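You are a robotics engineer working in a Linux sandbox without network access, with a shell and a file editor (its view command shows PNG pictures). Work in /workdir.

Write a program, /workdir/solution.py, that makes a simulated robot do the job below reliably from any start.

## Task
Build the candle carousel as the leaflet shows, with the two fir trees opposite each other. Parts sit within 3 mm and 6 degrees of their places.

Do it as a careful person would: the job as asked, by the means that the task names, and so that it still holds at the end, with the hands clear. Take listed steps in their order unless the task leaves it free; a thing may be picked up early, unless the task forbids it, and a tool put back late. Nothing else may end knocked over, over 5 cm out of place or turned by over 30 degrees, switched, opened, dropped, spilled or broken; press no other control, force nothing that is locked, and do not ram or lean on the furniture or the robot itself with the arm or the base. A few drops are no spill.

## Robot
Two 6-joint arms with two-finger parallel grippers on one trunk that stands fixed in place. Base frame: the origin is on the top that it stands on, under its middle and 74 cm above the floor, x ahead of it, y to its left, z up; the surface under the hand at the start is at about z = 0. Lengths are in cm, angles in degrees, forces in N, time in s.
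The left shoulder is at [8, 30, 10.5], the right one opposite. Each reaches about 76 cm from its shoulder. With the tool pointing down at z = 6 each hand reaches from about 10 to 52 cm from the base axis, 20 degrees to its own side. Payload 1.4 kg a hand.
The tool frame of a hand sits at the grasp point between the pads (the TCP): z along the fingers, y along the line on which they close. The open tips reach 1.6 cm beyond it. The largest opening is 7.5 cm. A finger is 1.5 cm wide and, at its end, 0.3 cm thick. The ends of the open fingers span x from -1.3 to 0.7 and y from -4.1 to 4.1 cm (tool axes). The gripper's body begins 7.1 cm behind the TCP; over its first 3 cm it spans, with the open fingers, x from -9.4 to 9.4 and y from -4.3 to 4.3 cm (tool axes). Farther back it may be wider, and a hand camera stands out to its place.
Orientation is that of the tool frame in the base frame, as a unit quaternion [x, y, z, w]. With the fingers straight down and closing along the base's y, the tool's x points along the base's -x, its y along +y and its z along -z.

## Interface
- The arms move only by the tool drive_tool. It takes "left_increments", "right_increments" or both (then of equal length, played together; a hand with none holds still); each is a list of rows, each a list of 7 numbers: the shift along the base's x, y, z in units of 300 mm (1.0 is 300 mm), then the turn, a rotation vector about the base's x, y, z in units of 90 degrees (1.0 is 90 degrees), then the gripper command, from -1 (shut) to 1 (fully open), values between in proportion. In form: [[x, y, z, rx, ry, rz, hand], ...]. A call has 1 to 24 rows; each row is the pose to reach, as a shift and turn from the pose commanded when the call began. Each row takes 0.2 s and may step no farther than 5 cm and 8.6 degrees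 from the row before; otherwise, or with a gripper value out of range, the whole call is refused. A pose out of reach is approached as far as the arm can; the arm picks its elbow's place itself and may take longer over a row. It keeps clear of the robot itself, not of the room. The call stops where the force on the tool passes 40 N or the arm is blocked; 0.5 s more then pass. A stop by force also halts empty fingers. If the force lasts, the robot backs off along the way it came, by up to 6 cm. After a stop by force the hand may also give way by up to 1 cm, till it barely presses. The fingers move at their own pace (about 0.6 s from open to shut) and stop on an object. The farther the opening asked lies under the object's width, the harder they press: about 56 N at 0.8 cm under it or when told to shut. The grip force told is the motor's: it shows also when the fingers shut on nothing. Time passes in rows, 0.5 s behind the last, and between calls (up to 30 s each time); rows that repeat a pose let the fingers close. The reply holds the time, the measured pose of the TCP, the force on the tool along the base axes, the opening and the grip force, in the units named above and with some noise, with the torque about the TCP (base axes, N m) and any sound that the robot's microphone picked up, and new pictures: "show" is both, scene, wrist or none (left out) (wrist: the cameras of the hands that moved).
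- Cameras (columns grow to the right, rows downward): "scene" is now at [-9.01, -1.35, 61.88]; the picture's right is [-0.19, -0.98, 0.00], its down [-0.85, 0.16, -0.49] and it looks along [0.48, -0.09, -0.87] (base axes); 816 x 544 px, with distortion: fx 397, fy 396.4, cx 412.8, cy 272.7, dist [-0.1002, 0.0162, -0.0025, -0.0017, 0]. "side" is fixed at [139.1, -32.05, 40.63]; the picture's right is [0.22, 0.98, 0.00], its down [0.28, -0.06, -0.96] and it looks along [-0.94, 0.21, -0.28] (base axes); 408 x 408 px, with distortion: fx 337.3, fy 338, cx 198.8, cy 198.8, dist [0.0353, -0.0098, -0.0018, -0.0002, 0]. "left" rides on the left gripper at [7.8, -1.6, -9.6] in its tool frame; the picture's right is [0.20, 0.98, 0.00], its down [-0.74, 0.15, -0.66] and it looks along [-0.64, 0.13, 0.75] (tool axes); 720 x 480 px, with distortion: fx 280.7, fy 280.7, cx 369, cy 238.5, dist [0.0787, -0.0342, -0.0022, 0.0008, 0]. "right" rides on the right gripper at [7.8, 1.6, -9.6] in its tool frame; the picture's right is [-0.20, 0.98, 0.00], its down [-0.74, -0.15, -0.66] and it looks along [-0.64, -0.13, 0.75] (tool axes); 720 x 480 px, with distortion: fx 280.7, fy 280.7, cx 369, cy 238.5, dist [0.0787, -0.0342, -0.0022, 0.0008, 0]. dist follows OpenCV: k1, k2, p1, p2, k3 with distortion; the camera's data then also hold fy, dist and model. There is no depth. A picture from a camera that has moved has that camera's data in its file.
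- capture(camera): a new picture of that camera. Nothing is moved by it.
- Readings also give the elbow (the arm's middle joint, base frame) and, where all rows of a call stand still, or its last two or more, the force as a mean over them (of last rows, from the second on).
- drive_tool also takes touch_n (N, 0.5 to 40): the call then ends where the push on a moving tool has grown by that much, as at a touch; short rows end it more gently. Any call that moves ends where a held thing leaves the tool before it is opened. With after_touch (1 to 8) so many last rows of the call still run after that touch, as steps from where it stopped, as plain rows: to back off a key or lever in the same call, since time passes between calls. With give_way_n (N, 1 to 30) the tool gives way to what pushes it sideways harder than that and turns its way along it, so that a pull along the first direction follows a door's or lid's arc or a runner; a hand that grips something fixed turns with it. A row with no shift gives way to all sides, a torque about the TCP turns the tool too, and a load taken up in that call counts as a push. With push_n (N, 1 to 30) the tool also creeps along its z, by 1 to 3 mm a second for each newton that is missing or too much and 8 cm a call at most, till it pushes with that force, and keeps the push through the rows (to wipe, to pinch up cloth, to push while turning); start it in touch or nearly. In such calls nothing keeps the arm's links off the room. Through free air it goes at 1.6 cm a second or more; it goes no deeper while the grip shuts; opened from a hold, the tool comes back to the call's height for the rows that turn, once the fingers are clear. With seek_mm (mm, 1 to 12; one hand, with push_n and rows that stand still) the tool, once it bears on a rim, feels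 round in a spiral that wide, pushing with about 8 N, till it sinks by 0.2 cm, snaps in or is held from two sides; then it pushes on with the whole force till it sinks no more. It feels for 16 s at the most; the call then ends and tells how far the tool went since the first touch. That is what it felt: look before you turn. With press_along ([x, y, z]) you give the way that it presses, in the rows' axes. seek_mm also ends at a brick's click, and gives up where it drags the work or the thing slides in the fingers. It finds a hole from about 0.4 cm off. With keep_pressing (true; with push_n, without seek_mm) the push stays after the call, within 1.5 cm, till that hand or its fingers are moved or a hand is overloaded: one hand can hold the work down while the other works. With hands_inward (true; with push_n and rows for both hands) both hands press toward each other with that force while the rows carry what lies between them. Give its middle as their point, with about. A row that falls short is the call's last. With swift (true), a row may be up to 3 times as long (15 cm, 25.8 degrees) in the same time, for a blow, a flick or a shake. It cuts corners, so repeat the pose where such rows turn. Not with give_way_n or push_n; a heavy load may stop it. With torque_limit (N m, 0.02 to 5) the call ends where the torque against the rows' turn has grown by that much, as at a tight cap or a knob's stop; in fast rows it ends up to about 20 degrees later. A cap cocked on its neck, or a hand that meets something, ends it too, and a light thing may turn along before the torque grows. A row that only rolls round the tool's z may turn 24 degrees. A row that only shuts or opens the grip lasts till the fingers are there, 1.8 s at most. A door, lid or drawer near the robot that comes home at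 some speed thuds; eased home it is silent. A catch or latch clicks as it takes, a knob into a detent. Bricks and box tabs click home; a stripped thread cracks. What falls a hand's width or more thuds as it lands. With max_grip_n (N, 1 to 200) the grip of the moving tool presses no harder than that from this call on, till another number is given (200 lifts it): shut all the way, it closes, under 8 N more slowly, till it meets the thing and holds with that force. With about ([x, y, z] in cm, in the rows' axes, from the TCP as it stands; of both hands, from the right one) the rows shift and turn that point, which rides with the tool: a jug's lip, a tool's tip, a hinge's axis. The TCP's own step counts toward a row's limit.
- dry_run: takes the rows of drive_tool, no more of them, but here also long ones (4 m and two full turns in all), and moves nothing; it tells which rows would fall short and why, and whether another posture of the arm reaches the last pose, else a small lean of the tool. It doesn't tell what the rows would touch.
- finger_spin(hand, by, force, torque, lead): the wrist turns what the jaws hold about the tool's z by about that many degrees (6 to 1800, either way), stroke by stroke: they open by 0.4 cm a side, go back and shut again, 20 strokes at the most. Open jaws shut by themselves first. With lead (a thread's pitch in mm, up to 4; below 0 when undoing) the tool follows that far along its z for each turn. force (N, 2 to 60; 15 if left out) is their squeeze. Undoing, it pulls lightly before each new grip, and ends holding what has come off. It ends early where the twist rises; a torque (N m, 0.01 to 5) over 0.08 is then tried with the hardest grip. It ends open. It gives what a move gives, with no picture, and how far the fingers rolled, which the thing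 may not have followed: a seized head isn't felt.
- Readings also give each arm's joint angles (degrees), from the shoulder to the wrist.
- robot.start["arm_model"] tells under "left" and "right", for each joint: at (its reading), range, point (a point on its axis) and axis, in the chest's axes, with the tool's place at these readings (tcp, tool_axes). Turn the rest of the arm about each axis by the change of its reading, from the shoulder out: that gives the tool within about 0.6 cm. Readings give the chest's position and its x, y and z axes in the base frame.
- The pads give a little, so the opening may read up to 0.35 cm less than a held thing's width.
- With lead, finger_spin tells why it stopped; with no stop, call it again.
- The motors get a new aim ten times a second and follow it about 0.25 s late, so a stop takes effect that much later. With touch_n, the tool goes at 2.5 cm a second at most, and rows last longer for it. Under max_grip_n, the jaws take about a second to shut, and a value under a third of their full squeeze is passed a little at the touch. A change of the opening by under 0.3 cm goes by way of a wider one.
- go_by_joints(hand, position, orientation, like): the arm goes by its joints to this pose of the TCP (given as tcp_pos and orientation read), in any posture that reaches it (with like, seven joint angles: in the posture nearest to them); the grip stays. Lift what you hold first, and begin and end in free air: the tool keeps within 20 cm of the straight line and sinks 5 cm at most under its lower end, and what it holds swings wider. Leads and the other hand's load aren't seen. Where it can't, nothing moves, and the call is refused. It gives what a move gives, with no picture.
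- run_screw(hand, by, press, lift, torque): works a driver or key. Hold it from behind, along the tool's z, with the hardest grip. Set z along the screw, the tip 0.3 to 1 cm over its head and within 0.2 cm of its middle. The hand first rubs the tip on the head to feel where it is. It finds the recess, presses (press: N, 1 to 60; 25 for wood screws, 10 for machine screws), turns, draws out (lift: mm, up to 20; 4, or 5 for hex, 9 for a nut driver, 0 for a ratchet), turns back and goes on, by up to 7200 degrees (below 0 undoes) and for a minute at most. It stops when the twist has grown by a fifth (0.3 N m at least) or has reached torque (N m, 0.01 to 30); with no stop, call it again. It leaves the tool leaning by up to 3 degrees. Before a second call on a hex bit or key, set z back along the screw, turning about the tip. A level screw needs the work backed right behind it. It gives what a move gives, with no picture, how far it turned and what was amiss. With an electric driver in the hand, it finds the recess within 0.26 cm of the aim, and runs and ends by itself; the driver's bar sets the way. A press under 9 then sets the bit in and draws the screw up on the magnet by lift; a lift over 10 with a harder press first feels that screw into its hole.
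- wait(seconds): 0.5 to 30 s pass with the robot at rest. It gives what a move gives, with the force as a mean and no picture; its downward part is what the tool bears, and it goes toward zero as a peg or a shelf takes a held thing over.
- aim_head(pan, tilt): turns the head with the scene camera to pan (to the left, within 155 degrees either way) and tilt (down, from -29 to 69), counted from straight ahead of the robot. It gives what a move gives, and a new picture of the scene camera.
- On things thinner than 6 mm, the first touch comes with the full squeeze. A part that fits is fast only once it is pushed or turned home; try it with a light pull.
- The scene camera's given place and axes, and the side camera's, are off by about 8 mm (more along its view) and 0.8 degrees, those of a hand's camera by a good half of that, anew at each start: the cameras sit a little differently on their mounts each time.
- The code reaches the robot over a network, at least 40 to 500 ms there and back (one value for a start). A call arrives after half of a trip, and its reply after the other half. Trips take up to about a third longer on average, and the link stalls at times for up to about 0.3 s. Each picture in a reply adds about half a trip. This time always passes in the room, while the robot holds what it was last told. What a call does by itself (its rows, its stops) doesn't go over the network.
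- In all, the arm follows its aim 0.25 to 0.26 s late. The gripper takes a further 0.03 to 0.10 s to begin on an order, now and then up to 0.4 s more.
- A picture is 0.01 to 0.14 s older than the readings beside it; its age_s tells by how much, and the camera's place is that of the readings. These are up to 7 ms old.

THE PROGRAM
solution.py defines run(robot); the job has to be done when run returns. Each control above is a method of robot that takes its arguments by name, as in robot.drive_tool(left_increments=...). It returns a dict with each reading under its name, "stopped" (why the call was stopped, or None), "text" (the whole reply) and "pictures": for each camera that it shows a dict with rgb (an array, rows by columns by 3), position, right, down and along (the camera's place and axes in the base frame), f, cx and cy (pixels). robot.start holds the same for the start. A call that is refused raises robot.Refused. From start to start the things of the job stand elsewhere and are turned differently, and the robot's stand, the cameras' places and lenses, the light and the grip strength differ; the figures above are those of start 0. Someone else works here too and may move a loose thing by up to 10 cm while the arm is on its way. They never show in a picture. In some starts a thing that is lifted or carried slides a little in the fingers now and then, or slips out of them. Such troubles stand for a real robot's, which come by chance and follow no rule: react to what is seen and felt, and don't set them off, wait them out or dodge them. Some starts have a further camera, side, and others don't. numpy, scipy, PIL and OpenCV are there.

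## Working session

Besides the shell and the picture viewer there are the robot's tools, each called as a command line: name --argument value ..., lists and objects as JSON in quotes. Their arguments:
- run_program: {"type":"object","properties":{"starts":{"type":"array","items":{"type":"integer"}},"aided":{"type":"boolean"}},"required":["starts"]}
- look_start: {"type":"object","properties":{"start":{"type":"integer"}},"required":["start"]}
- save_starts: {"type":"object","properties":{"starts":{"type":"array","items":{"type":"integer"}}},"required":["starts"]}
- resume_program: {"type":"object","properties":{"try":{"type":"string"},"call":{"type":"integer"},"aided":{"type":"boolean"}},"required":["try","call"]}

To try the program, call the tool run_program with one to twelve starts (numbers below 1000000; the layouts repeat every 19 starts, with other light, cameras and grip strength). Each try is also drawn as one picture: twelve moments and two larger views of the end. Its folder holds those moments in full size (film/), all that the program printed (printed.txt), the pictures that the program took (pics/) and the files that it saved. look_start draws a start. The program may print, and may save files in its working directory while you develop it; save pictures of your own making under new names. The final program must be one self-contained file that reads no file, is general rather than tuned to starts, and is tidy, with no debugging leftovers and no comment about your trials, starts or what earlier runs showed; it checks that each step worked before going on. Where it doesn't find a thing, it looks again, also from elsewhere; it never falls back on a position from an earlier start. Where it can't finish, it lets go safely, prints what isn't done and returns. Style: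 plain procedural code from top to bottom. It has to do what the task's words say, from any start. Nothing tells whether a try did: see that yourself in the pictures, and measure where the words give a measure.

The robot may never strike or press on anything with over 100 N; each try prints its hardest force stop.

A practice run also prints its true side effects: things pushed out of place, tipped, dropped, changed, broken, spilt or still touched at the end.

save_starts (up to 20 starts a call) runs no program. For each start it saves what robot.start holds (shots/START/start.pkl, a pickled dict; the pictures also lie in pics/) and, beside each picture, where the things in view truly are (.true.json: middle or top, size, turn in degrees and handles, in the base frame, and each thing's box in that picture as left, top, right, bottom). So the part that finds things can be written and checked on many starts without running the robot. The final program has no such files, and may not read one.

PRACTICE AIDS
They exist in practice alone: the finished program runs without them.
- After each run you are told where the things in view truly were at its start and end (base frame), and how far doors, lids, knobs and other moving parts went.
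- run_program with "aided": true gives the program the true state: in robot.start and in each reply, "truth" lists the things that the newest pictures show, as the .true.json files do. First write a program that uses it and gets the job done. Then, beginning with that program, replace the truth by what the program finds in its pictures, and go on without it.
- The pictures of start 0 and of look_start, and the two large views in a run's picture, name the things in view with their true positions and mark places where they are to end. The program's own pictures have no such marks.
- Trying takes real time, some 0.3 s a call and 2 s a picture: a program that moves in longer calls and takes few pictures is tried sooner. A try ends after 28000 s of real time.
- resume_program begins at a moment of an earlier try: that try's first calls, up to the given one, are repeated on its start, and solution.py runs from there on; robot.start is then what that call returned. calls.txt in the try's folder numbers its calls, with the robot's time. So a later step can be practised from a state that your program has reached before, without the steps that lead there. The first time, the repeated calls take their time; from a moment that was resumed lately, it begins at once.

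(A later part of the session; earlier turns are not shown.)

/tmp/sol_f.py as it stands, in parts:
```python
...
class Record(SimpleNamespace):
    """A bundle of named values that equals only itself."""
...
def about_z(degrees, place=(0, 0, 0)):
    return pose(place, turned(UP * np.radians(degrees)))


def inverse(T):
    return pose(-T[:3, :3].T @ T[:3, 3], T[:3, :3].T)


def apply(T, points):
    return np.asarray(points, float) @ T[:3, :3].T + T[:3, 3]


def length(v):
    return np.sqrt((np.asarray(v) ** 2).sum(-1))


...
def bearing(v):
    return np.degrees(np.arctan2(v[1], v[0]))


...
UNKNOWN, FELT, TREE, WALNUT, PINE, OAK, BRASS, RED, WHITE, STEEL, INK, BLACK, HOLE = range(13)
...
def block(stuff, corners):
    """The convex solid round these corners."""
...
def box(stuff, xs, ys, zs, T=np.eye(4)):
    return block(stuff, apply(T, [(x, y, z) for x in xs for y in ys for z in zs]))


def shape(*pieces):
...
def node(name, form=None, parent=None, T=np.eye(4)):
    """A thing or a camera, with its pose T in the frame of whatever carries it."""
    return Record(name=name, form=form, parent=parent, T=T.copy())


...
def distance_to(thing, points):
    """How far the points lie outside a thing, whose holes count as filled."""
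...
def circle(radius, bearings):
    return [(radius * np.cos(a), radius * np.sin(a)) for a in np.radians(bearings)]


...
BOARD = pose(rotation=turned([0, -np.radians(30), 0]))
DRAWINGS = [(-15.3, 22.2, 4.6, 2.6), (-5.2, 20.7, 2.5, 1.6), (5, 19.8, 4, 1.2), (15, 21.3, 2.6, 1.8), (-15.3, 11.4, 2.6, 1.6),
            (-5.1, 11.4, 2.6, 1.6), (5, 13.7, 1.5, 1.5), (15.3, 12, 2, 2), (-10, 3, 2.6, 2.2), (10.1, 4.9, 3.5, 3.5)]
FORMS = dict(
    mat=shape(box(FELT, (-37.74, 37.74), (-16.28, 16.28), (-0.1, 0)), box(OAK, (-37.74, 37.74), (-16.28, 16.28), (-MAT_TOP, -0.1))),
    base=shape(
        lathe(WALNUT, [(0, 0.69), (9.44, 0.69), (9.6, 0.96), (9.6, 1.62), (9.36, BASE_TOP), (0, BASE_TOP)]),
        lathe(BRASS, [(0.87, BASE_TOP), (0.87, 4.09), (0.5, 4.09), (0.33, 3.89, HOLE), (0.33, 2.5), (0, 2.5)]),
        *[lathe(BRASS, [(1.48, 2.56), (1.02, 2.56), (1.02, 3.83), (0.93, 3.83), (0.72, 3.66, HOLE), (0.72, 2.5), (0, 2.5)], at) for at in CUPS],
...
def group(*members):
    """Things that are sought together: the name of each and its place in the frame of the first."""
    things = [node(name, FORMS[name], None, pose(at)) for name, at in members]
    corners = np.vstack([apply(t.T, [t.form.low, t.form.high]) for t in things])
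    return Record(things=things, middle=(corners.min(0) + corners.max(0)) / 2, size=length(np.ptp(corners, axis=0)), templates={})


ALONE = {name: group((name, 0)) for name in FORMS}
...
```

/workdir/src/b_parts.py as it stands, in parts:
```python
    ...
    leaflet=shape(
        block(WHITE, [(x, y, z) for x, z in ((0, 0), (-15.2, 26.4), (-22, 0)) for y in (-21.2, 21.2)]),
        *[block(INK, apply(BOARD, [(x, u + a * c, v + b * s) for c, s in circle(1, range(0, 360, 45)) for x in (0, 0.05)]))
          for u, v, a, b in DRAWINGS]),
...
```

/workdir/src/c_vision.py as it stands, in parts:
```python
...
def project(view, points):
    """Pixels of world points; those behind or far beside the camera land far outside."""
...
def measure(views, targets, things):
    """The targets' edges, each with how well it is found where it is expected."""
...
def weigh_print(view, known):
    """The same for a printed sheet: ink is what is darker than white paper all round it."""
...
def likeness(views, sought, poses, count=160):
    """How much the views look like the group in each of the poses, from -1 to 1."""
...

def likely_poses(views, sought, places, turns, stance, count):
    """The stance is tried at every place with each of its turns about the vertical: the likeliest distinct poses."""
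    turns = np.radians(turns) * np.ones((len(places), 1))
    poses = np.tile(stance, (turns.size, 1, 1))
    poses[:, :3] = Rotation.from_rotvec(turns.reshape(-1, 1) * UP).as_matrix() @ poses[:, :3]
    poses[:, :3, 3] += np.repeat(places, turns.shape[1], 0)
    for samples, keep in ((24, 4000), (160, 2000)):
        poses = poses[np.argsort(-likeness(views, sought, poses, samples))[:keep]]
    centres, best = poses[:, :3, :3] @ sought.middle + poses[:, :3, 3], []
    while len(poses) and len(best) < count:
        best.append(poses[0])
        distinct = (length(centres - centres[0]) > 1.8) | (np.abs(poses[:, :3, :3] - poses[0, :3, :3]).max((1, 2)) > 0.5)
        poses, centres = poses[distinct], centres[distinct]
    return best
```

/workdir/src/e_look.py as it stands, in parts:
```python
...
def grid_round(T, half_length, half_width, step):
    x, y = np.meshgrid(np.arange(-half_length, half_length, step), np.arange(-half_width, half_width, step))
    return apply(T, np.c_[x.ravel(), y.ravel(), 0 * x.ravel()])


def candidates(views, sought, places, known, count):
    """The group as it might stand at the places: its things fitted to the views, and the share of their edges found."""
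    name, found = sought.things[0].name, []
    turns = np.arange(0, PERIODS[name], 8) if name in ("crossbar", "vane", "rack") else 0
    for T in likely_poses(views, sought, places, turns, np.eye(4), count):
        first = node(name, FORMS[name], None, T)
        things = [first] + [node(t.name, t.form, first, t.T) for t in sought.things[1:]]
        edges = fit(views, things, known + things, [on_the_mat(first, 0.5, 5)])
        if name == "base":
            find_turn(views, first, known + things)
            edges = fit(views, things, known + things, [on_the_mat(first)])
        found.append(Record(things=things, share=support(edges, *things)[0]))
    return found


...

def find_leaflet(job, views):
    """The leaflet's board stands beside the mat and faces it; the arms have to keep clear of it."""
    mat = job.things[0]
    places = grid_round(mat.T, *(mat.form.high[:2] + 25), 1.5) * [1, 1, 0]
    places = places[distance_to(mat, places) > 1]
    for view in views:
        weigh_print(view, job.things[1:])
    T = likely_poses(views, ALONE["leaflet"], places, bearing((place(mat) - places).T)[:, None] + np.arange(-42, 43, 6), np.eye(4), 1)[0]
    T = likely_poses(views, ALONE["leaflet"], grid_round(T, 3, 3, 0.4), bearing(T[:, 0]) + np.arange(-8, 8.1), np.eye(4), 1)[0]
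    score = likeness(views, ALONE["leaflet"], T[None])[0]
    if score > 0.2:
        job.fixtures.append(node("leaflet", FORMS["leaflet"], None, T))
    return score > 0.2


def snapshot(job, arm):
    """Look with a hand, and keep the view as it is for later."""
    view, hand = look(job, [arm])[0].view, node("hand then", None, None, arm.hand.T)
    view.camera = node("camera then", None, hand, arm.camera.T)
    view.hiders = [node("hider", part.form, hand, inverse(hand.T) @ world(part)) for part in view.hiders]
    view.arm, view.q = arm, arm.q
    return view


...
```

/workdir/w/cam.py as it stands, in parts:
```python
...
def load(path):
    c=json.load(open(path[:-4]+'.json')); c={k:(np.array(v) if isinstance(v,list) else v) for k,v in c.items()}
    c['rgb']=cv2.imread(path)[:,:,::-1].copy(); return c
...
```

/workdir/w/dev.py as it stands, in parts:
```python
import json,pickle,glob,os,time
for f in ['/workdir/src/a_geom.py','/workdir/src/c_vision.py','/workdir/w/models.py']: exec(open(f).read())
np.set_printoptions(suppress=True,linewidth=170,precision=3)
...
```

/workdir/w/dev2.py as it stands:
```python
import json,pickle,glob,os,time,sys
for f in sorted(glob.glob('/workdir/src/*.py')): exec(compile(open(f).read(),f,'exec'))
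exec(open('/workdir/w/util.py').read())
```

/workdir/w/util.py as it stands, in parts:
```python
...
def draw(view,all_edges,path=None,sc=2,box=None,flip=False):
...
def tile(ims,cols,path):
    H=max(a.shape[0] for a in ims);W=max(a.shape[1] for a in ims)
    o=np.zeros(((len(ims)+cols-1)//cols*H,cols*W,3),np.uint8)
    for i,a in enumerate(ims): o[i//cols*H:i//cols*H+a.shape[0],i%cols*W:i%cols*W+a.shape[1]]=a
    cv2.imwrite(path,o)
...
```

run_program --starts '[3,6,9,12,14,17,18,0]' --aided true

```text
start 3: the program ran to its end; ended at 43 s after 16 calls; force stops 0; side effects: none; picture: runs/020_start3/film.png
truly, at the start (base frame, cm): carousel base middle [41.0, -9.9, 2.8], turned 135.0 degrees; carousel turntable middle [23.3, -2.8, 9.3], turned 135.0 degrees; wooden fir tree middle [35.4, 7.1, 3.5], turned 135.0 degrees; wooden snowman middle [27.6, 14.8, 3.4], turned 135.0 degrees; wooden fir tree middle [31.5, 11.0, 3.5], turned 135.0 degrees; wooden toadstool middle [23.7, 18.7, 2.8], turned 135.0 degrees; red candle middle [40.7, 12.4, 4.2], turned 135.0 degrees; red candle middle [36.8, 16.3, 4.2], turned 135.0 degrees; red candle middle [32.9, 20.2, 4.2], turned 135.0 degrees; red candle middle [29.0, 24.0, 4.2], turned 135.0 degrees; carousel pillar middle [15.6, 2.8, 7.9], turned 135.0 degrees; carousel pillar middle [11.3, 7.1, 7.9], turned 135.0 degrees; carousel crossbar middle [24.4, 8.8, 1.3], turned 135.0 degrees; carousel hub middle [59.0, -7.4, 3.2], turned 135.0 degrees; carousel vane middle [72.5, -25.8, 2.5], turned -135.0 degrees; carousel vane middle [67.5, -20.9, 2.5], turned -135.0 degrees
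truly, at the end (base frame, cm): carousel base middle [41.0, -9.9, 2.8], turned 135.0 degrees; carousel turntable middle [23.3, -2.8, 9.3], turned 135.0 degrees; wooden fir tree middle [35.4, 7.1, 3.5], turned 135.0 degrees; wooden snowman middle [27.6, 14.8, 3.4], turned 135.0 degrees; wooden fir tree middle [31.5, 11.0, 3.5], turned 135.0 degrees; wooden toadstool middle [23.7, 18.7, 2.8], turned 135.0 degrees; red candle middle [40.7, 12.4, 4.2], turned 135.0 degrees; red candle middle [36.8, 16.3, 4.2], turned 135.0 degrees; red candle middle [32.9, 20.2, 4.2], turned 135.0 degrees; red candle middle [29.0, 24.0, 4.2], turned 135.0 degrees; carousel pillar middle [15.6, 2.8, 7.9], turned 135.0 degrees; carousel pillar middle [11.3, 7.1, 7.9], turned 135.0 degrees; carousel crossbar middle [24.4, 8.8, 1.3], turned 135.0 degrees; carousel hub middle [59.0, -7.4, 3.2], turned 135.0 degrees; carousel vane middle [72.5, -25.8, 2.5], turned -135.0 degrees; carousel vane middle [67.5, -20.9, 2.5], turned -135.0 degrees

start 6: the program ran to its end; ended at 45 s after 16 calls; force stops 0; side effects: none; picture: runs/020_start6/film.png
truly, at the start (base frame, cm): carousel base middle [41.0, -9.9, 2.8], turned 135.0 degrees; carousel turntable middle [23.3, -2.8, 9.3], turned 135.0 degrees; wooden fir tree middle [35.4, 7.1, 3.5], turned 135.0 degrees; wooden snowman middle [27.6, 14.8, 3.4], turned 135.0 degrees; wooden fir tree middle [31.5, 11.0, 3.5], turned 135.0 degrees; wooden toadstool middle [23.7, 18.7, 2.8], turned 135.0 degrees; red candle middle [40.7, 12.4, 4.2], turned 135.0 degrees; red candle middle [36.8, 16.3, 4.2], turned 135.0 degrees; red candle middle [32.9, 20.2, 4.2], turned 135.0 degrees; red candle middle [29.0, 24.0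, 4.2], turned 135.0 degrees; carousel pillar middle [15.6, 2.8, 7.9], turned 135.0 degrees; carousel pillar middle [11.3, 7.1, 7.9], turned 135.0 degrees; carousel crossbar middle [24.4, 8.8, 1.3], turned 135.0 degrees; carousel hub middle [59.0, -7.4, 3.2], turned 135.0 degrees; carousel vane middle [72.5, -25.8, 2.5], turned -135.0 degrees; carousel vane middle [67.5, -20.9, 2.5], turned -135.0 degrees
truly, at the end (base frame, cm): carousel base middle [41.0, -9.9, 2.8], turned 135.0 degrees; carousel turntable middle [23.3, -2.8, 9.3], turned 135.0 degrees; wooden fir tree middle [35.4, 7.1, 3.5], turned 135.0 degrees; wooden snowman middle [27.6, 14.8, 3.4], turned 135.0 degrees; wooden fir tree middle [31.5, 11.0, 3.5], turned 135.0 degrees; wooden toadstool middle [23.7, 18.7, 2.8], turned 135.0 degrees; red candle middle [40.7, 12.4, 4.2], turned 135.0 degrees; red candle middle [36.8, 16.3, 4.2], turned 135.0 degrees; red candle middle [32.9, 20.2, 4.2], turned 135.0 degrees; red candle middle [29.0, 24.0, 4.2], turned 135.0 degrees; carousel pillar middle [15.6, 2.8, 7.9], turned 135.0 degrees; carousel pillar middle [11.3, 7.1, 7.9], turned 135.0 degrees; carousel crossbar middle [24.4, 8.8, 1.3], turned 135.0 degrees; carousel hub middle [59.0, -7.4, 3.2], turned 135.0 degrees; carousel vane middle [72.5, -25.8, 2.5], turned -135.0 degrees; carousel vane middle [67.5, -20.9, 2.5], turned -135.0 degrees

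start 9: the program ran to its end; ended at 52 s after 16 calls; force stops 0; side effects: none; picture: runs/020_start9/film.png
truly, at the start (base frame, cm): carousel base middle [41.0, -9.9, 2.8], turned 135.0 degrees; carousel turntable middle [23.3, -2.8, 9.3], turned 135.0 degrees; wooden fir tree middle [35.4, 7.1, 3.5], turned 135.0 degrees; wooden snowman middle [27.6, 14.8, 3.4], turned 135.0 degrees; wooden fir tree middle [31.5, 11.0, 3.5], turned 135.0 degrees; wooden toadstool middle [23.7, 18.7, 2.8], turned 135.0 degrees; red candle middle [40.7, 12.4, 4.2], turned 135.0 degrees; red candle middle [36.8, 16.3, 4.2], turned 135.0 degrees; red candle middle [32.9, 20.2, 4.2], turned 135.0 degrees; red candle middle [29.0, 24.0, 4.2], turned 135.0 degrees; carousel pillar middle [15.6, 2.8, 7.9], turned 135.0 degrees; carousel pillar middle [11.3, 7.1, 7.9], turned 135.0 degrees; carousel crossbar middle [24.4, 8.8, 1.3], turned 135.0 degrees; carousel hub middle [59.0, -7.4, 3.2], turned 135.0 degrees; carousel vane middle [72.5, -25.8, 2.5], turned -135.0 degrees; carousel vane middle [67.5, -20.9, 2.5], turned -135.0 degrees
truly, at the end (base frame, cm): carousel base middle [41.0, -9.9, 2.8], turned 135.0 degrees; carousel turntable middle [23.3, -2.8, 9.3], turned 135.0 degrees; wooden fir tree middle [35.4, 7.1, 3.5], turned 135.0 degrees; wooden snowman middle [27.6, 14.8, 3.4], turned 135.0 degrees; wooden fir tree middle [31.5, 11.0, 3.5], turned 135.0 degrees; wooden toadstool middle [23.7, 18.7, 2.8], turned 135.0 degrees; red candle middle [40.7, 12.4, 4.2], turned 135.0 degrees; red candle middle [36.8, 16.3, 4.2], turned 135.0 degrees; red candle middle [32.9, 20.2, 4.2], turned 135.0 degrees; red candle middle [29.0, 24.0,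 4.2], turned 135.0 degrees; carousel pillar middle [15.6, 2.8, 7.9], turned 135.0 degrees; carousel pillar middle [11.3, 7.1, 7.9], turned 135.0 degrees; carousel crossbar middle [24.4, 8.8, 1.3], turned 135.0 degrees; carousel hub middle [59.0, -7.4, 3.2], turned 135.0 degrees; carousel vane middle [72.5, -25.8, 2.5], turned -135.0 degrees; carousel vane middle [67.5, -20.9, 2.5], turned -135.0 degrees

start 12: the program ran to its end; ended at 46 s after 16 calls; force stops 0; side effects: none; picture: runs/020_start12/film.png
truly, at the start (base frame, cm): carousel base middle [41.0, -9.9, 2.8], turned 135.0 degrees; carousel turntable middle [23.3, -2.8, 9.3], turned 135.0 degrees; wooden fir tree middle [35.4, 7.1, 3.5], turned 135.0 degrees; wooden snowman middle [27.6, 14.8, 3.4], turned 135.0 degrees; wooden fir tree middle [31.5, 11.0, 3.5], turned 135.0 degrees; wooden toadstool middle [23.7, 18.7, 2.8], turned 135.0 degrees; red candle middle [40.7, 12.4, 4.2], turned 135.0 degrees; red candle middle [36.8, 16.3, 4.2], turned 135.0 degrees; red candle middle [32.9, 20.2, 4.2], turned 135.0 degrees; red candle middle [29.0, 24.0, 4.2], turned 135.0 degrees; carousel pillar middle [15.6, 2.8, 7.9], turned 135.0 degrees; carousel pillar middle [11.3, 7.1, 7.9], turned 135.0 degrees; carousel crossbar middle [24.4, 8.8, 1.3], turned 135.0 degrees; carousel hub middle [59.0, -7.4, 3.2], turned 135.0 degrees; carousel vane middle [72.5, -25.8, 2.5], turned -135.0 degrees; carousel vane middle [67.5, -20.9, 2.5], turned -135.0 degrees
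truly, at the end (base frame, cm): carousel base middle [41.0, -9.9, 2.8], turned 135.0 degrees; carousel turntable middle [23.3, -2.8, 9.3], turned 135.0 degrees; wooden fir tree middle [35.4, 7.1, 3.5], turned 135.0 degrees; wooden snowman middle [27.6, 14.8, 3.4], turned 135.0 degrees; wooden fir tree middle [31.5, 11.0, 3.5], turned 135.0 degrees; wooden toadstool middle [23.7, 18.7, 2.8], turned 135.0 degrees; red candle middle [40.7, 12.4, 4.2], turned 135.0 degrees; red candle middle [36.8, 16.3, 4.2], turned 135.0 degrees; red candle middle [32.9, 20.2, 4.2], turned 135.0 degrees; red candle middle [29.0, 24.0, 4.2], turned 135.0 degrees; carousel pillar middle [15.6, 2.8, 7.9], turned 135.0 degrees; carousel pillar middle [11.3, 7.1, 7.9], turned 135.0 degrees; carousel crossbar middle [24.4, 8.8, 1.3], turned 135.0 degrees; carousel hub middle [59.0, -7.4, 3.2], turned 135.0 degrees; carousel vane middle [72.5, -25.8, 2.5], turned -135.0 degrees; carousel vane middle [67.5, -20.9, 2.5], turned -135.0 degrees

start 14: the program ran to its end; ended at 52 s after 16 calls; force stops 0; side effects: none; picture: runs/020_start14/film.png
truly, at the start (base frame, cm): carousel base middle [41.0, -9.9, 2.8], turned 135.0 degrees; carousel turntable middle [23.3, -2.8, 9.3], turned 135.0 degrees; wooden fir tree middle [35.4, 7.1, 3.5], turned 135.0 degrees; wooden snowman middle [27.6, 14.8, 3.4], turned 135.0 degrees; wooden fir tree middle [31.5, 11.0, 3.5], turned 135.0 degrees; wooden toadstool middle [23.7, 18.7, 2.8], turned 135.0 degrees; red candle middle [40.7, 12.4, 4.2], turned 135.0 degrees; red candle middle [36.8, 16.3, 4.2], turned 135.0 degrees; red candle middle [32.9, 20.2, 4.2], turned 135.0 degrees; red candle middle [29.0, 24.0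, 4.2], turned 135.0 degrees; carousel pillar middle [15.6, 2.8, 7.9], turned 135.0 degrees; carousel pillar middle [11.3, 7.1, 7.9], turned 135.0 degrees; carousel crossbar middle [24.4, 8.8, 1.3], turned 135.0 degrees; carousel hub middle [59.0, -7.4, 3.2], turned 135.0 degrees; carousel vane middle [72.5, -25.8, 2.5], turned -135.0 degrees; carousel vane middle [67.5, -20.9, 2.5], turned -135.0 degrees
truly, at the end (base frame, cm): carousel base middle [41.0, -9.9, 2.8], turned 135.0 degrees; carousel turntable middle [23.3, -2.8, 9.3], turned 135.0 degrees; wooden fir tree middle [35.4, 7.1, 3.5], turned 135.0 degrees; wooden snowman middle [27.6, 14.8, 3.4], turned 135.0 degrees; wooden fir tree middle [31.5, 11.0, 3.5], turned 135.0 degrees; wooden toadstool middle [23.7, 18.7, 2.8], turned 135.0 degrees; red candle middle [40.7, 12.4, 4.2], turned 135.0 degrees; red candle middle [36.8, 16.3, 4.2], turned 135.0 degrees; red candle middle [32.9, 20.2, 4.2], turned 135.0 degrees; red candle middle [29.0, 24.0, 4.2], turned 135.0 degrees; carousel pillar middle [15.6, 2.8, 7.9], turned 135.0 degrees; carousel pillar middle [11.3, 7.1, 7.9], turned 135.0 degrees; carousel crossbar middle [24.4, 8.8, 1.3], turned 135.0 degrees; carousel hub middle [59.0, -7.4, 3.2], turned 135.0 degrees; carousel vane middle [72.5, -25.8, 2.5], turned -135.0 degrees; carousel vane middle [67.5, -20.9, 2.5], turned -135.0 degrees

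start 17: the program ran to its end; ended at 44 s after 16 calls; force stops 0; side effects: none; picture: runs/020_start17/film.png
truly, at the start (base frame, cm): carousel base middle [41.0, -9.9, 2.8], turned 135.0 degrees; carousel turntable middle [23.3, -2.8, 9.3], turned 135.0 degrees; wooden fir tree middle [35.4, 7.1, 3.5], turned 135.0 degrees; wooden snowman middle [27.6, 14.8, 3.4], turned 135.0 degrees; wooden fir tree middle [31.5, 11.0, 3.5], turned 135.0 degrees; wooden toadstool middle [23.7, 18.7, 2.8], turned 135.0 degrees; red candle middle [40.7, 12.4, 4.2], turned 135.0 degrees; red candle middle [36.8, 16.3, 4.2], turned 135.0 degrees; red candle middle [32.9, 20.2, 4.2], turned 135.0 degrees; red candle middle [29.0, 24.0, 4.2], turned 135.0 degrees; carousel pillar middle [15.6, 2.8, 7.9], turned 135.0 degrees; carousel pillar middle [11.3, 7.1, 7.9], turned 135.0 degrees; carousel crossbar middle [24.4, 8.8, 1.3], turned 135.0 degrees; carousel hub middle [59.0, -7.4, 3.2], turned 135.0 degrees; carousel vane middle [72.5, -25.8, 2.5], turned -135.0 degrees; carousel vane middle [67.5, -20.9, 2.5], turned -135.0 degrees
truly, at the end (base frame, cm): carousel base middle [41.5, -2.7, 2.8], turned 139.0 degrees; carousel turntable middle [23.3, -2.8, 9.3], turned 135.0 degrees; wooden fir tree middle [35.4, 7.1, 3.5], turned 135.0 degrees; wooden snowman middle [27.6, 14.9, 3.4], turned 135.0 degrees; wooden fir tree middle [31.5, 11.0, 3.5], turned 135.0 degrees; wooden toadstool middle [23.7, 18.7, 2.8], turned 135.0 degrees; red candle middle [40.7, 12.4, 4.2], turned 135.0 degrees; red candle middle [36.8, 16.3, 4.2], turned 135.0 degrees; red candle middle [32.9, 20.2, 4.2], turned 135.0 degrees; red candle middle [29.0, 24.0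, 4.2], turned 135.0 degrees; carousel pillar middle [15.6, 2.8, 7.9], turned 135.0 degrees; carousel pillar middle [11.3, 7.1, 7.9], turned 135.0 degrees; carousel crossbar middle [24.4, 8.8, 1.3], turned 135.0 degrees; carousel hub middle [59.0, -7.4, 3.2], turned 135.0 degrees; carousel vane middle [72.5, -25.8, 2.5], turned -135.0 degrees; carousel vane middle [67.5, -20.9, 2.5], turned -135.0 degrees

start 18: the program ran to its end; ended at 43 s after 16 calls; force stops 0; side effects: none; picture: runs/020_start18/film.png
truly, at the start (base frame, cm): carousel base middle [41.0, -9.9, 2.8], turned 135.0 degrees; carousel turntable middle [23.3, -2.8, 9.3], turned 135.0 degrees; wooden fir tree middle [35.4, 7.1, 3.5], turned 135.0 degrees; wooden snowman middle [27.6, 14.8, 3.4], turned 135.0 degrees; wooden fir tree middle [31.5, 11.0, 3.5], turned 135.0 degrees; wooden toadstool middle [23.7, 18.7, 2.8], turned 135.0 degrees; red candle middle [40.7, 12.4, 4.2], turned 135.0 degrees; red candle middle [36.8, 16.3, 4.2], turned 135.0 degrees; red candle middle [32.9, 20.2, 4.2], turned 135.0 degrees; red candle middle [29.0, 24.0, 4.2], turned 135.0 degrees; carousel pillar middle [15.6, 2.8, 7.9], turned 135.0 degrees; carousel pillar middle [11.3, 7.1, 7.9], turned 135.0 degrees; carousel crossbar middle [24.4, 8.8, 1.3], turned 135.0 degrees; carousel hub middle [59.0, -7.4, 3.2], turned 135.0 degrees; carousel vane middle [72.5, -25.8, 2.5], turned -135.0 degrees; carousel vane middle [67.5, -20.9, 2.5], turned -135.0 degrees
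truly, at the end (base frame, cm): carousel base middle [41.0, -9.9, 2.8], turned 135.0 degrees; carousel turntable middle [23.3, -2.8, 9.3], turned 135.0 degrees; wooden fir tree middle [35.4, 7.1, 3.5], turned 135.0 degrees; wooden snowman middle [27.6, 14.8, 3.4], turned 135.0 degrees; wooden fir tree middle [31.5, 11.0, 3.5], turned 135.0 degrees; wooden toadstool middle [23.7, 18.7, 2.8], turned 135.0 degrees; red candle middle [40.7, 12.4, 4.2], turned 135.0 degrees; red candle middle [36.8, 16.3, 4.2], turned 135.0 degrees; red candle middle [32.9, 20.2, 4.2], turned 135.0 degrees; red candle middle [29.0, 24.0, 4.2], turned 135.0 degrees; carousel pillar middle [15.6, 2.8, 7.9], turned 135.0 degrees; carousel pillar middle [11.3, 7.1, 7.9], turned 135.0 degrees; carousel crossbar middle [24.4, 8.8, 1.3], turned 135.0 degrees; carousel hub middle [59.0, -7.4, 3.2], turned 135.0 degrees; carousel vane middle [72.5, -25.8, 2.5], turned -135.0 degrees; carousel vane middle [67.5, -20.9, 2.5], turned -135.0 degrees

start 0: the program ran to its end; ended at 44 s after 16 calls; force stops 0; side effects: none; picture: runs/020_start0/film.png
truly, at the start (base frame, cm): carousel base middle [41.0, -9.9, 2.8], turned 135.0 degrees; carousel turntable middle [23.3, -2.8, 9.3], turned 135.0 degrees; wooden fir tree middle [35.4, 7.1, 3.5], turned 135.0 degrees; wooden snowman middle [27.6, 14.8, 3.4], turned 135.0 degrees; wooden fir tree middle [31.5, 11.0, 3.5], turned 135.0 degrees; wooden toadstool middle [23.7, 18.7, 2.8], turned 135.0 degrees; red candle middle [40.7, 12.4, 4.2], turned 135.0 degrees; red candle middle [36.8, 16.3, 4.2], turned 135.0 degrees; red candle middle [32.9, 20.2, 4.2], turned 135.0 degrees; red candle middle [29.0, 24.0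, 4.2], turned 135.0 degrees; carousel pillar middle [15.6, 2.8, 7.9], turned 135.0 degrees; carousel pillar middle [11.3, 7.1, 7.9], turned 135.0 degrees; carousel crossbar middle [24.4, 8.8, 1.3], turned 135.0 degrees; carousel hub middle [59.0, -7.4, 3.2], turned 135.0 degrees; carousel vane middle [72.5, -25.8, 2.5], turned -135.0 degrees; carousel vane middle [67.5, -20.9, 2.5], turned -135.0 degrees
truly, at the end (base frame, cm): carousel base middle [41.0, -9.9, 2.8], turned 135.0 degrees; carousel turntable middle [23.3, -2.8, 9.3], turned 135.0 degrees; wooden fir tree middle [35.4, 7.1, 3.5], turned 135.0 degrees; wooden snowman middle [27.6, 14.8, 3.4], turned 135.0 degrees; wooden fir tree middle [31.5, 11.0, 3.5], turned 135.0 degrees; wooden toadstool middle [23.7, 18.7, 2.8], turned 135.0 degrees; red candle middle [40.7, 12.4, 4.2], turned 135.0 degrees; red candle middle [36.8, 16.3, 4.2], turned 135.0 degrees; red candle middle [32.9, 20.2, 4.2], turned 135.0 degrees; red candle middle [29.0, 24.0, 4.2], turned 135.0 degrees; carousel pillar middle [15.6, 2.8, 7.9], turned 135.0 degrees; carousel pillar middle [11.3, 7.1, 7.9], turned 135.0 degrees; carousel crossbar middle [24.4, 8.8, 1.3], turned 135.0 degrees; carousel hub middle [59.0, -7.4, 3.2], turned 135.0 degrees; carousel vane middle [72.5, -25.8, 2.5], turned -135.0 degrees; carousel vane middle [67.5, -20.9, 2.5], turned -135.0 degrees
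```

```bash
cd /workdir; for s in 3 6 9 12 14 17 18 0; do echo == $s; grep -hE "LEAFLET|MAP |CRASH" runs/020_start$s/log.txt | sed 's/array//g' | cut -c1-260; done
```

```text
== 3
[8] LEAFLET False []
[16] LEAFLET False []
[16] MAP [ 40.95 -10.92] mat 0.01 base 0.00 stan 0.10 turn 0.10 rack 0.05 vane 0.04 vane 0.05 vane 0.08 rack 0.01 vane 0.03 vane 0.06 vane 0.06 cros 0.01 hub 0.03 cand 0.05 cand 0.05 cand 0.03 cand 0.05 pill 0.12 pill 0.06 toad 0.03 snow 0.03 tree 0.05 tree 0.
== 6
[8] LEAFLET False []
[16] LEAFLET False []
[16] MAP [40.7  -9.17] mat 0.01 base 0.00 stan 0.09 turn 0.09 rack 0.04 vane 0.02 vane 0.02 vane 0.05 rack 0.02 vane 0.04 vane 0.04 vane 0.05 cros 0.01 hub 0.02 cand 0.06 cand 0.05 cand 0.05 cand 0.05 pill 0.15 pill 0.07 toad 0.01 snow 0.02 tree 0.07 tree 0.06
== 9
[8] LEAFLET False []
[16] LEAFLET False []
[16] MAP [41.57 -9.74] mat 0.01 base 0.00 stan 0.08 turn 0.09 rack 0.01 vane 0.04 vane 0.06 vane 0.05 rack 0.04 vane 0.03 vane 0.04 vane 0.05 cros 0.03 hub 0.03 cand 0.04 cand 0.07 cand 0.03 cand 0.04 pill 0.08 pill 0.04 toad 0.04 snow 0.04 tree 0.04 tree 0.05
== 12
[8] LEAFLET True [(([ 40.03, -29.04]), 119)]
[16] MAP [40.34 -8.63] mat 0.02 base 0.00 stan 0.07 turn 0.09 rack 0.05 vane 0.03 vane 0.03 vane 0.06 rack 0.01 vane 0.03 vane 0.05 vane 0.08 cros 0.03 hub 0.03 cand 0.06 cand 0.04 cand 0.04 cand 0.04 pill 0.08 pill 0.03 toad 0.04 snow 0.04 tree 0.05 tree 0.04
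== 14
[8] LEAFLET False []
[16] LEAFLET False []
[16] MAP [40.43 -9.86] mat 0.01 base 0.00 stan 0.11 turn 0.09 rack 0.06 vane 0.05 vane 0.06 vane 0.10 rack 0.02 vane 0.03 vane 0.07 vane 0.07 cros 0.03 hub 0.03 cand 0.04 cand 0.07 cand 0.03 cand 0.04 pill 0.06 pill 0.03 toad 0.05 snow 0.04 tree 0.05 tree 0.04
== 17
[8] LEAFLET True [(([ 49.72, -43.95]), 51)]
[16] MAP [41.31 -9.33] mat 0.02 base 0.00 stan 0.07 turn 0.09 rack 0.05 vane 0.04 vane 0.04 vane 0.06 rack 0.02 vane 0.03 vane 0.05 vane 0.05 cros 0.02 hub 0.03 cand 0.06 cand 0.05 cand 0.05 cand 0.04 pill 0.08 pill 0.04 toad 0.03 snow 0.03 tree 0.05 tree 0.06
== 18
[8] LEAFLET False []
[16] LEAFLET False []
[16] MAP [ 41.46 -10.42] mat 0.01 base 0.00 stan 0.09 turn 0.08 rack 0.03 vane 0.04 vane 0.04 vane 0.05 rack 0.01 vane 0.03 vane 0.04 vane 0.03 cros 0.02 hub 0.02 cand 0.03 cand 0.08 cand 0.02 cand 0.03 pill 0.08 pill 0.04 toad 0.04 snow 0.04 tree 0.03 tree 0.
== 0
[8] LEAFLET True [(([ 49.14, -40.64]), 48)]
[16] MAP [41.2  -9.82] mat 0.02 base 0.00 stan 0.04 turn 0.09 rack 0.01 vane 0.03 vane 0.06 vane 0.06 rack 0.03 vane 0.02 vane 0.02 vane 0.04 cros 0.01 hub 0.02 cand 0.06 cand 0.05 cand 0.05 cand 0.06 pill 0.06 pill 0.11 toad 0.01 snow 0.03 tree 0.05 tree 0.06
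```

```bash
cd /workdir; export OMP_NUM_THREADS=1; cat > w/t31.py <<'E'
exec(open('/workdir/w/dev2.py').read())
class Unp(pickle.Unpickler):
    def find_class(s,m,n): return Record if n=='SimpleNamespace' else super().find_class(m,n)
ims=[]
for s in (3,9):
    things,V=Unp(open(f'runs/020_start{s}/leaf3.pkl','rb')).load()
    T=about_z(39,(*(np.array([47.5,-44.5])+things[1].T[:2,3]-[41,-9.9]),0));L=node('leaflet',FORMS['leaflet'],None,T)
    for k,v in enumerate(V[:2]):
        weigh_print(v,things[1:]);box=(450,0,816,360) if k==0 else (0,0,366,360)
        a=draw(v,measure([v],[L],things+[L]),None,box=box,flip=k>0,sc=1)
        e=np.clip(np.stack([v.evidence[WHITE]+1,v.evidence[INK]/4,v.evidence[INK]/4],-1)*255,0,255).astype(np.uint8)[box[1]:box[3],box[0]:box[2]]
        ims+=[a,e[::-1,::-1] if k else e]
        print(likeness([v],ALONE['leaflet'],T[None]))
tile(ims,4,'w/a.png')
E
python3 w/t31.py
```

```text
[0.11]
[-0.16]
[0.14]
[-0.14]
```

View /workdir/w/a.png

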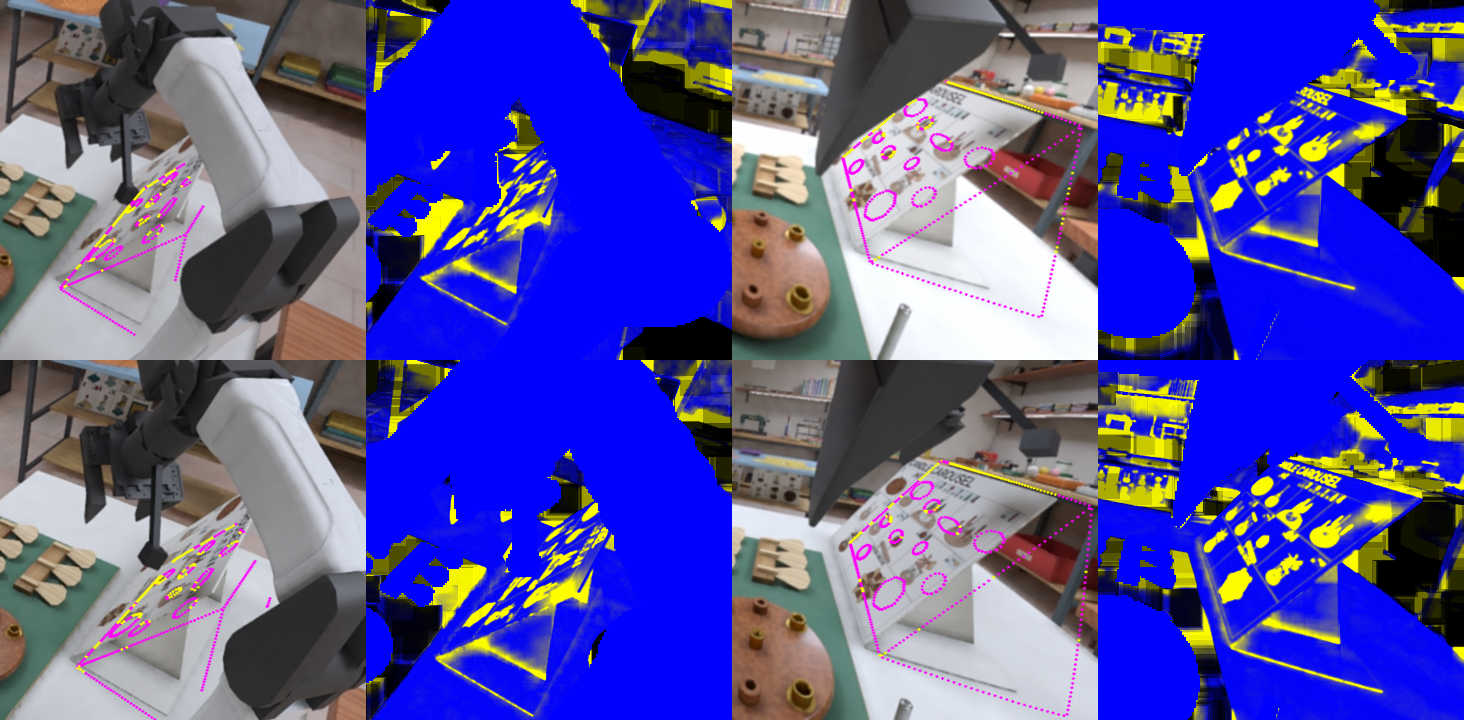

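```bash
cd /workdir; export OMP_NUM_THREADS=1; cat > w/t32.py <<'E'
exec(open('/workdir/w/dev2.py').read())
class Unp(pickle.Unpickler):
    def find_class(s,m,n): return Record if n=='SimpleNamespace' else super().find_class(m,n)
from scipy.optimize import minimize
# board = thin plate; fit pose (x,y,z,yaw,lean) by photo-consistency + show rectified
def rect(v,T,sc=12):
    u,w=np.meshgrid(np.arange(-25,25,1/sc),np.arange(34,-3,-1/sc));P=apply(T,np.stack([0*u,u,w],-1).reshape(-1,3));px=project(v,P).reshape(*u.shape,2).astype(np.float32)
    a=cv2.remap(v.rgb,px,None,cv2.INTER_CUBIC)[:,:,::-1].clip(0,255).astype(np.uint8).copy()
    cv2.rectangle(a,(int(3.8*sc),int(3.5*sc)),(int(46.2*sc),34*sc),(255,0,255),1)
    for uu,vv,aa,bb in DRAWINGS: cv2.ellipse(a,(int((uu+25)*sc),int((34-vv)*sc)),(int(aa*sc),int(bb*sc)),0,0,360,(255,0,0),1)
    return a
thin=shape(block(WHITE,apply(BOARD,[(x,y,z) for x in(-.1,0) for y in(-21.2,21.2) for z in(0,30.5)])),*[block(INK, apply(BOARD, [(x, u + a * c, v + b * s) for c, s in circle(1, range(0, 360, 45)) for x in (0, 0.05)])) for u, v, a, b in DRAWINGS])
FORMS['sheet']=thin;G=group(('sheet',0))
ims=[]
for s in (9,0,17):
    things,V=Unp(open(f'runs/020_start{s}/leaf3.pkl','rb')).load()
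    for v in V: weigh_print(v,things[1:])
    T=about_z(42,(*(np.array([47.5,-44.5])+things[1].T[:2,3]-[41,-9.9]),0))
    T=likely_poses(V,G,grid_round(T,8,8,.5),bearing(T[:,0])+np.arange(-14,14.1,1),np.eye(4),1)[0]
    print(s,T[:2,3]-things[1].T[:2,3]+[41,-9.9],bearing(T[:,0]),[likeness([v],G,T[None]) for v in V])
    ims+=[rect(v,T@BOARD) for v in V[:2]]
tile([ims[k] for k in(0,2,4,1,3,5)],3,'w/a.png')
E
python3 w/t32.py
```

```text
9 [ 50.81 -42.2 ] 43.0 [array([0.71]), array([0.86]), array([0.])]
0 [ 49.43 -41.41] 48.00000000000001 [array([0.72]), array([0.9]), array([0.])]
17 [ 49.66 -43.9 ] 51.0 [array([0.77]), array([0.83]), array([0.])]
```

View /workdir/w/a.png

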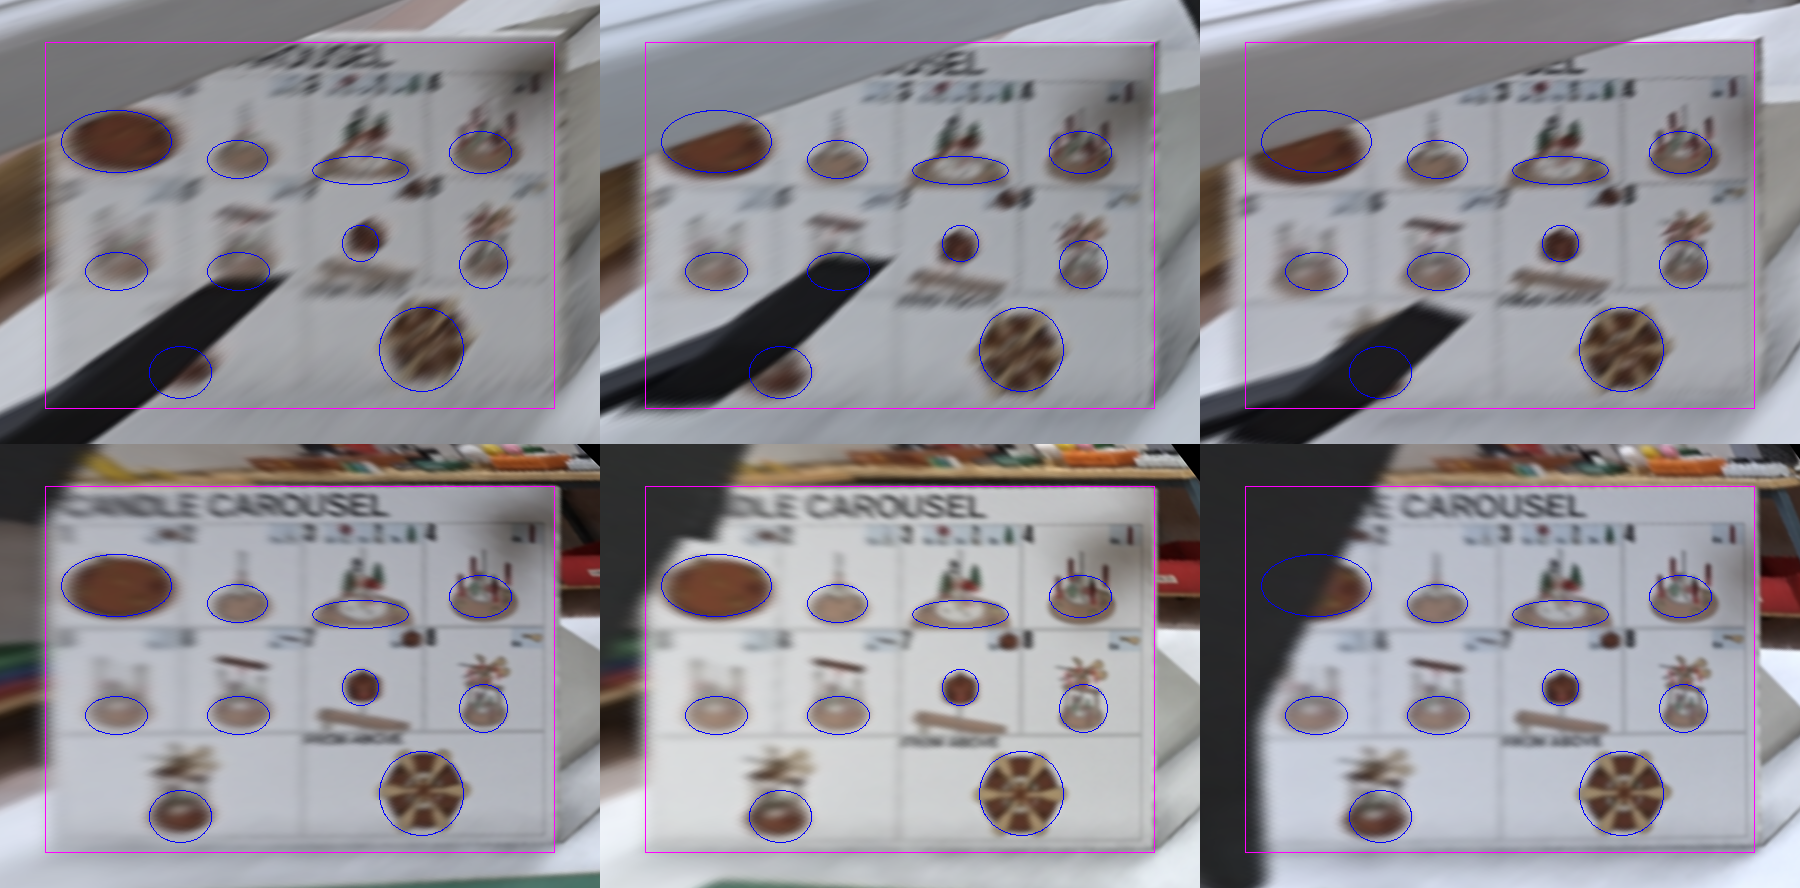

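```bash
cd /workdir; export OMP_NUM_THREADS=1; python3 - <<'E'
p='src/b_parts.py';s=open(p).read()
s=s.replace('''        block(WHITE, [(x, y, z) for x, z in ((0, 0), (-15.2, 26.4), (-22, 0)) for y in (-21.2, 21.2)]),
''','''        box(WHITE, (-0.1, 0), (-21.2, 21.2), (0, 30.5), BOARD),
        block(UNKNOWN, [(x, y, z) for x, z in ((-0.2, 0), (-15.3, 26.2), (-18, 0)) for y in (-21.1, 21.1)]),
''')
open(p,'w').write(s)
E
cat > w/t33.py <<'E'
exec(open('/workdir/w/dev2.py').read())
class Unp(pickle.Unpickler):
    def find_class(s,m,n): return Record if n=='SimpleNamespace' else super().find_class(m,n)
_lp=likely_poses
def likely_poses(V,G,pl,tu,st,n):
    r=_lp(V,G,pl,tu,st,30);L=likeness(V,G,np.array(r));far=[l for l,T in zip(L,r) if length(T[:3,3]-r[0][:3,3])>10];print('  ',r[0][:2,3],round(bearing(r[0][:,0])),L[0].round(2),'other',np.round(far[:1],2),end='');return r[:n]
for s in (3,6,9,12,14,17,18,0):
    things,V=Unp(open(f'runs/020_start{s}/leaf3.pkl','rb')).load();job=Record(things=things,fixtures=[]);t=time.time()
    print(s,find_leaflet(job,V),[likeness([v],ALONE['leaflet'],job.fixtures[0].T[None]) for v in V] if job.fixtures else '',round(time.time()-t))
E
python3 w/t33.py
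```

```text
   [ 40.01 -38.77] 126 0.17 other [0.16]   [ 39.67 -37.29] 121 0.2 other []3 False  3
   [ 48.56 -39.14] 118 0.2 other [0.16]   [ 47.96 -40.14] 126 0.25 other []6 True [array([0.39]), array([0.21]), array([0.16])] 3
   [ 49.68 -41.75] 130 0.22 other [0.19]   [ 50.22 -42.08] 130 0.24 other []9 True [array([0.46]), array([0.15]), array([0.13])] 3
   [ 49.06 -39.69] 59 0.22 other [0.17]   [ 49.74 -38.93] 54 0.33 other []12 True [array([0.45]), array([0.55]), array([0.])] 3
   [ 51.48 -55.73] 59 0.19 other [0.18]   [ 51.21 -55.79] 58 0.2 other []14 True [array([0.18]), array([0.43]), array([-0.])] 3
   [ 50.37 -42.44] 59 0.35 other [0.18]   [ 49.89 -42.86] 52 0.52 other []17 True [array([0.67]), array([0.89]), array([0.])] 3
   [ 45.12 -40.37] 51 0.18 other [0.17]   [ 45.09 -40.08] 49 0.19 other []18 False  3
   [ 50.07 -40.85] 59 0.31 other [0.17]   [ 49.94 -41.46] 51 0.42 other []0 True [array([0.54]), array([0.71]), array([0.])] 3
```

```bash
cd /workdir; export OMP_NUM_THREADS=1; python3 - <<'E'
p='src/e_look.py';s=open(p).read()
a=s.index('def find_leaflet');b=s.index('def snapshot')
s=s[:a]+'''def find_leaflet(job, views):
    """The leaflet's board stands beside the mat and faces it; the arms have to keep clear of it."""
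    mat, sought = job.things[0], ALONE["leaflet"]
    places = grid_round(mat.T, *(mat.form.high[:2] + 25), 1.0) * [1, 1, 0]
    places = places[distance_to(mat, places) > 0.5]
    to_mat = apply(mat.T, np.clip(apply(inverse(mat.T), places), mat.form.low, mat.form.high)) - places
    for view in views:
        weigh_print(view, job.things[1:])
    rough = likely_poses(views, sought, places, bearing(to_mat.T)[:, None] + np.arange(-24, 25, 4), 8)
    poses = np.array([likely_poses(views, sought, grid_round(T, 2.4, 2.4, 0.4), bearing(T[:, 0]) + np.arange(-5, 6), 1)[0] for T in rough])
    merits = likeness(views, sought, poses) * len(views)
    if merits.max() > 1:
        job.fixtures.append(node("leaflet", FORMS["leaflet"], None, poses[merits.argmax()]))
    return merits.max() > 1


'''+s[b:]
s=s.replace("likely_poses(views, sought, places, turns, np.eye(4), count)","likely_poses(views, sought, places, turns, count)")
open(p,'w').write(s)
p='src/c_vision.py';s=open(p).read()
s=s.replace('''def likely_poses(views, sought, places, turns, stance, count):''','''def likely_poses(views, sought, places, turns, count, stance=np.eye(4)):''')
open(p,'w').write(s)
p='w/t33.py';s=open(p).read()
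a=s.index('_lp=');b=s.index('for s in (3')
s=s[:a]+'''_l=likeness
def likeness(V,G,P,c=160):
    r=_l(V,G,P,c)
    if len(P)==8: print('  ',[(*T[:2,3].round(1).tolist(),round(bearing(T[:,0])),round(float(3*x),2)) for T,x in zip(P,r)][:5])
    return r
'''+s[b:]
open(p,'w').write(s)
E
python3 w/t33.py
```

```text
   [(51.3, -43.8, 43, 1.23), (51.8, -44.7, 43, 1.18), (51.4, -44.4, 41, 1.18), (51.3, -44.2, 43, 1.23), (51.4, -44.3, 42, 1.24)]
3 True [array([0.58]), array([0.67]), array([0.])] 4
   [(49.5, -42.1, 41, 1.28), (49.5, -42.2, 42, 1.27), (49.6, -41.3, 44, 1.14), (50.3, -43.2, 43, 1.06), (49.4, -41.8, 42, 1.3)]
6 True [array([0.57]), array([0.73]), array([0.])] 3
   [(51.1, -41.9, 44, 1.52), (51.4, -42.3, 44, 1.53), (51.3, -42.0, 45, 1.41), (51.4, -42.1, 45, 1.38), (51.4, -42.1, 44, 1.49)]
9 True [array([0.68]), array([0.84]), array([0.])] 3
   [(48.7, -40.2, 46, 1.43), (48.6, -39.8, 45, 1.48), (49.0, -40.5, 46, 1.4), (49.4, -38.6, 54, 1.02), (49.0, -41.5, 48, 0.91)]
12 True [array([0.69]), array([0.79]), array([0.])] 4
   [(49.7, -41.8, 44, 1.54), (49.8, -42.2, 44, 1.49), (50.5, -43.2, 44, 1.24), (49.7, -41.7, 44, 1.53), (50.3, -41.6, 49, 1.06)]
14 True [array([0.7]), array([0.84]), array([-0.])] 4
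   [(49.9, -43.1, 52, 1.56), (49.7, -42.9, 52, 1.55), (49.7, -42.9, 52, 1.54), (50.3, -43.8, 52, 1.52), (50.1, -41.4, 58, 1.2)]
17 True [array([0.66]), array([0.9]), array([0.])] 4
   [(51.6, -42.0, 45, 1.3), (51.5, -42.2, 45, 1.32), (52.1, -43.3, 46, 1.24), (52.5, -43.9, 48, 1.01), (51.3, -42.7, 42, 1.16)]
18 True [array([0.62]), array([0.7]), array([0.])] 4
   [(49.7, -41.3, 48, 1.54), (49.7, -40.9, 48, 1.52), (50.1, -41.0, 54, 1.23), (49.7, -41.3, 49, 1.54), (50.0, -42.6, 48, 1.27)]
0 True [array([0.67]), array([0.87]), array([0.])] 3
```

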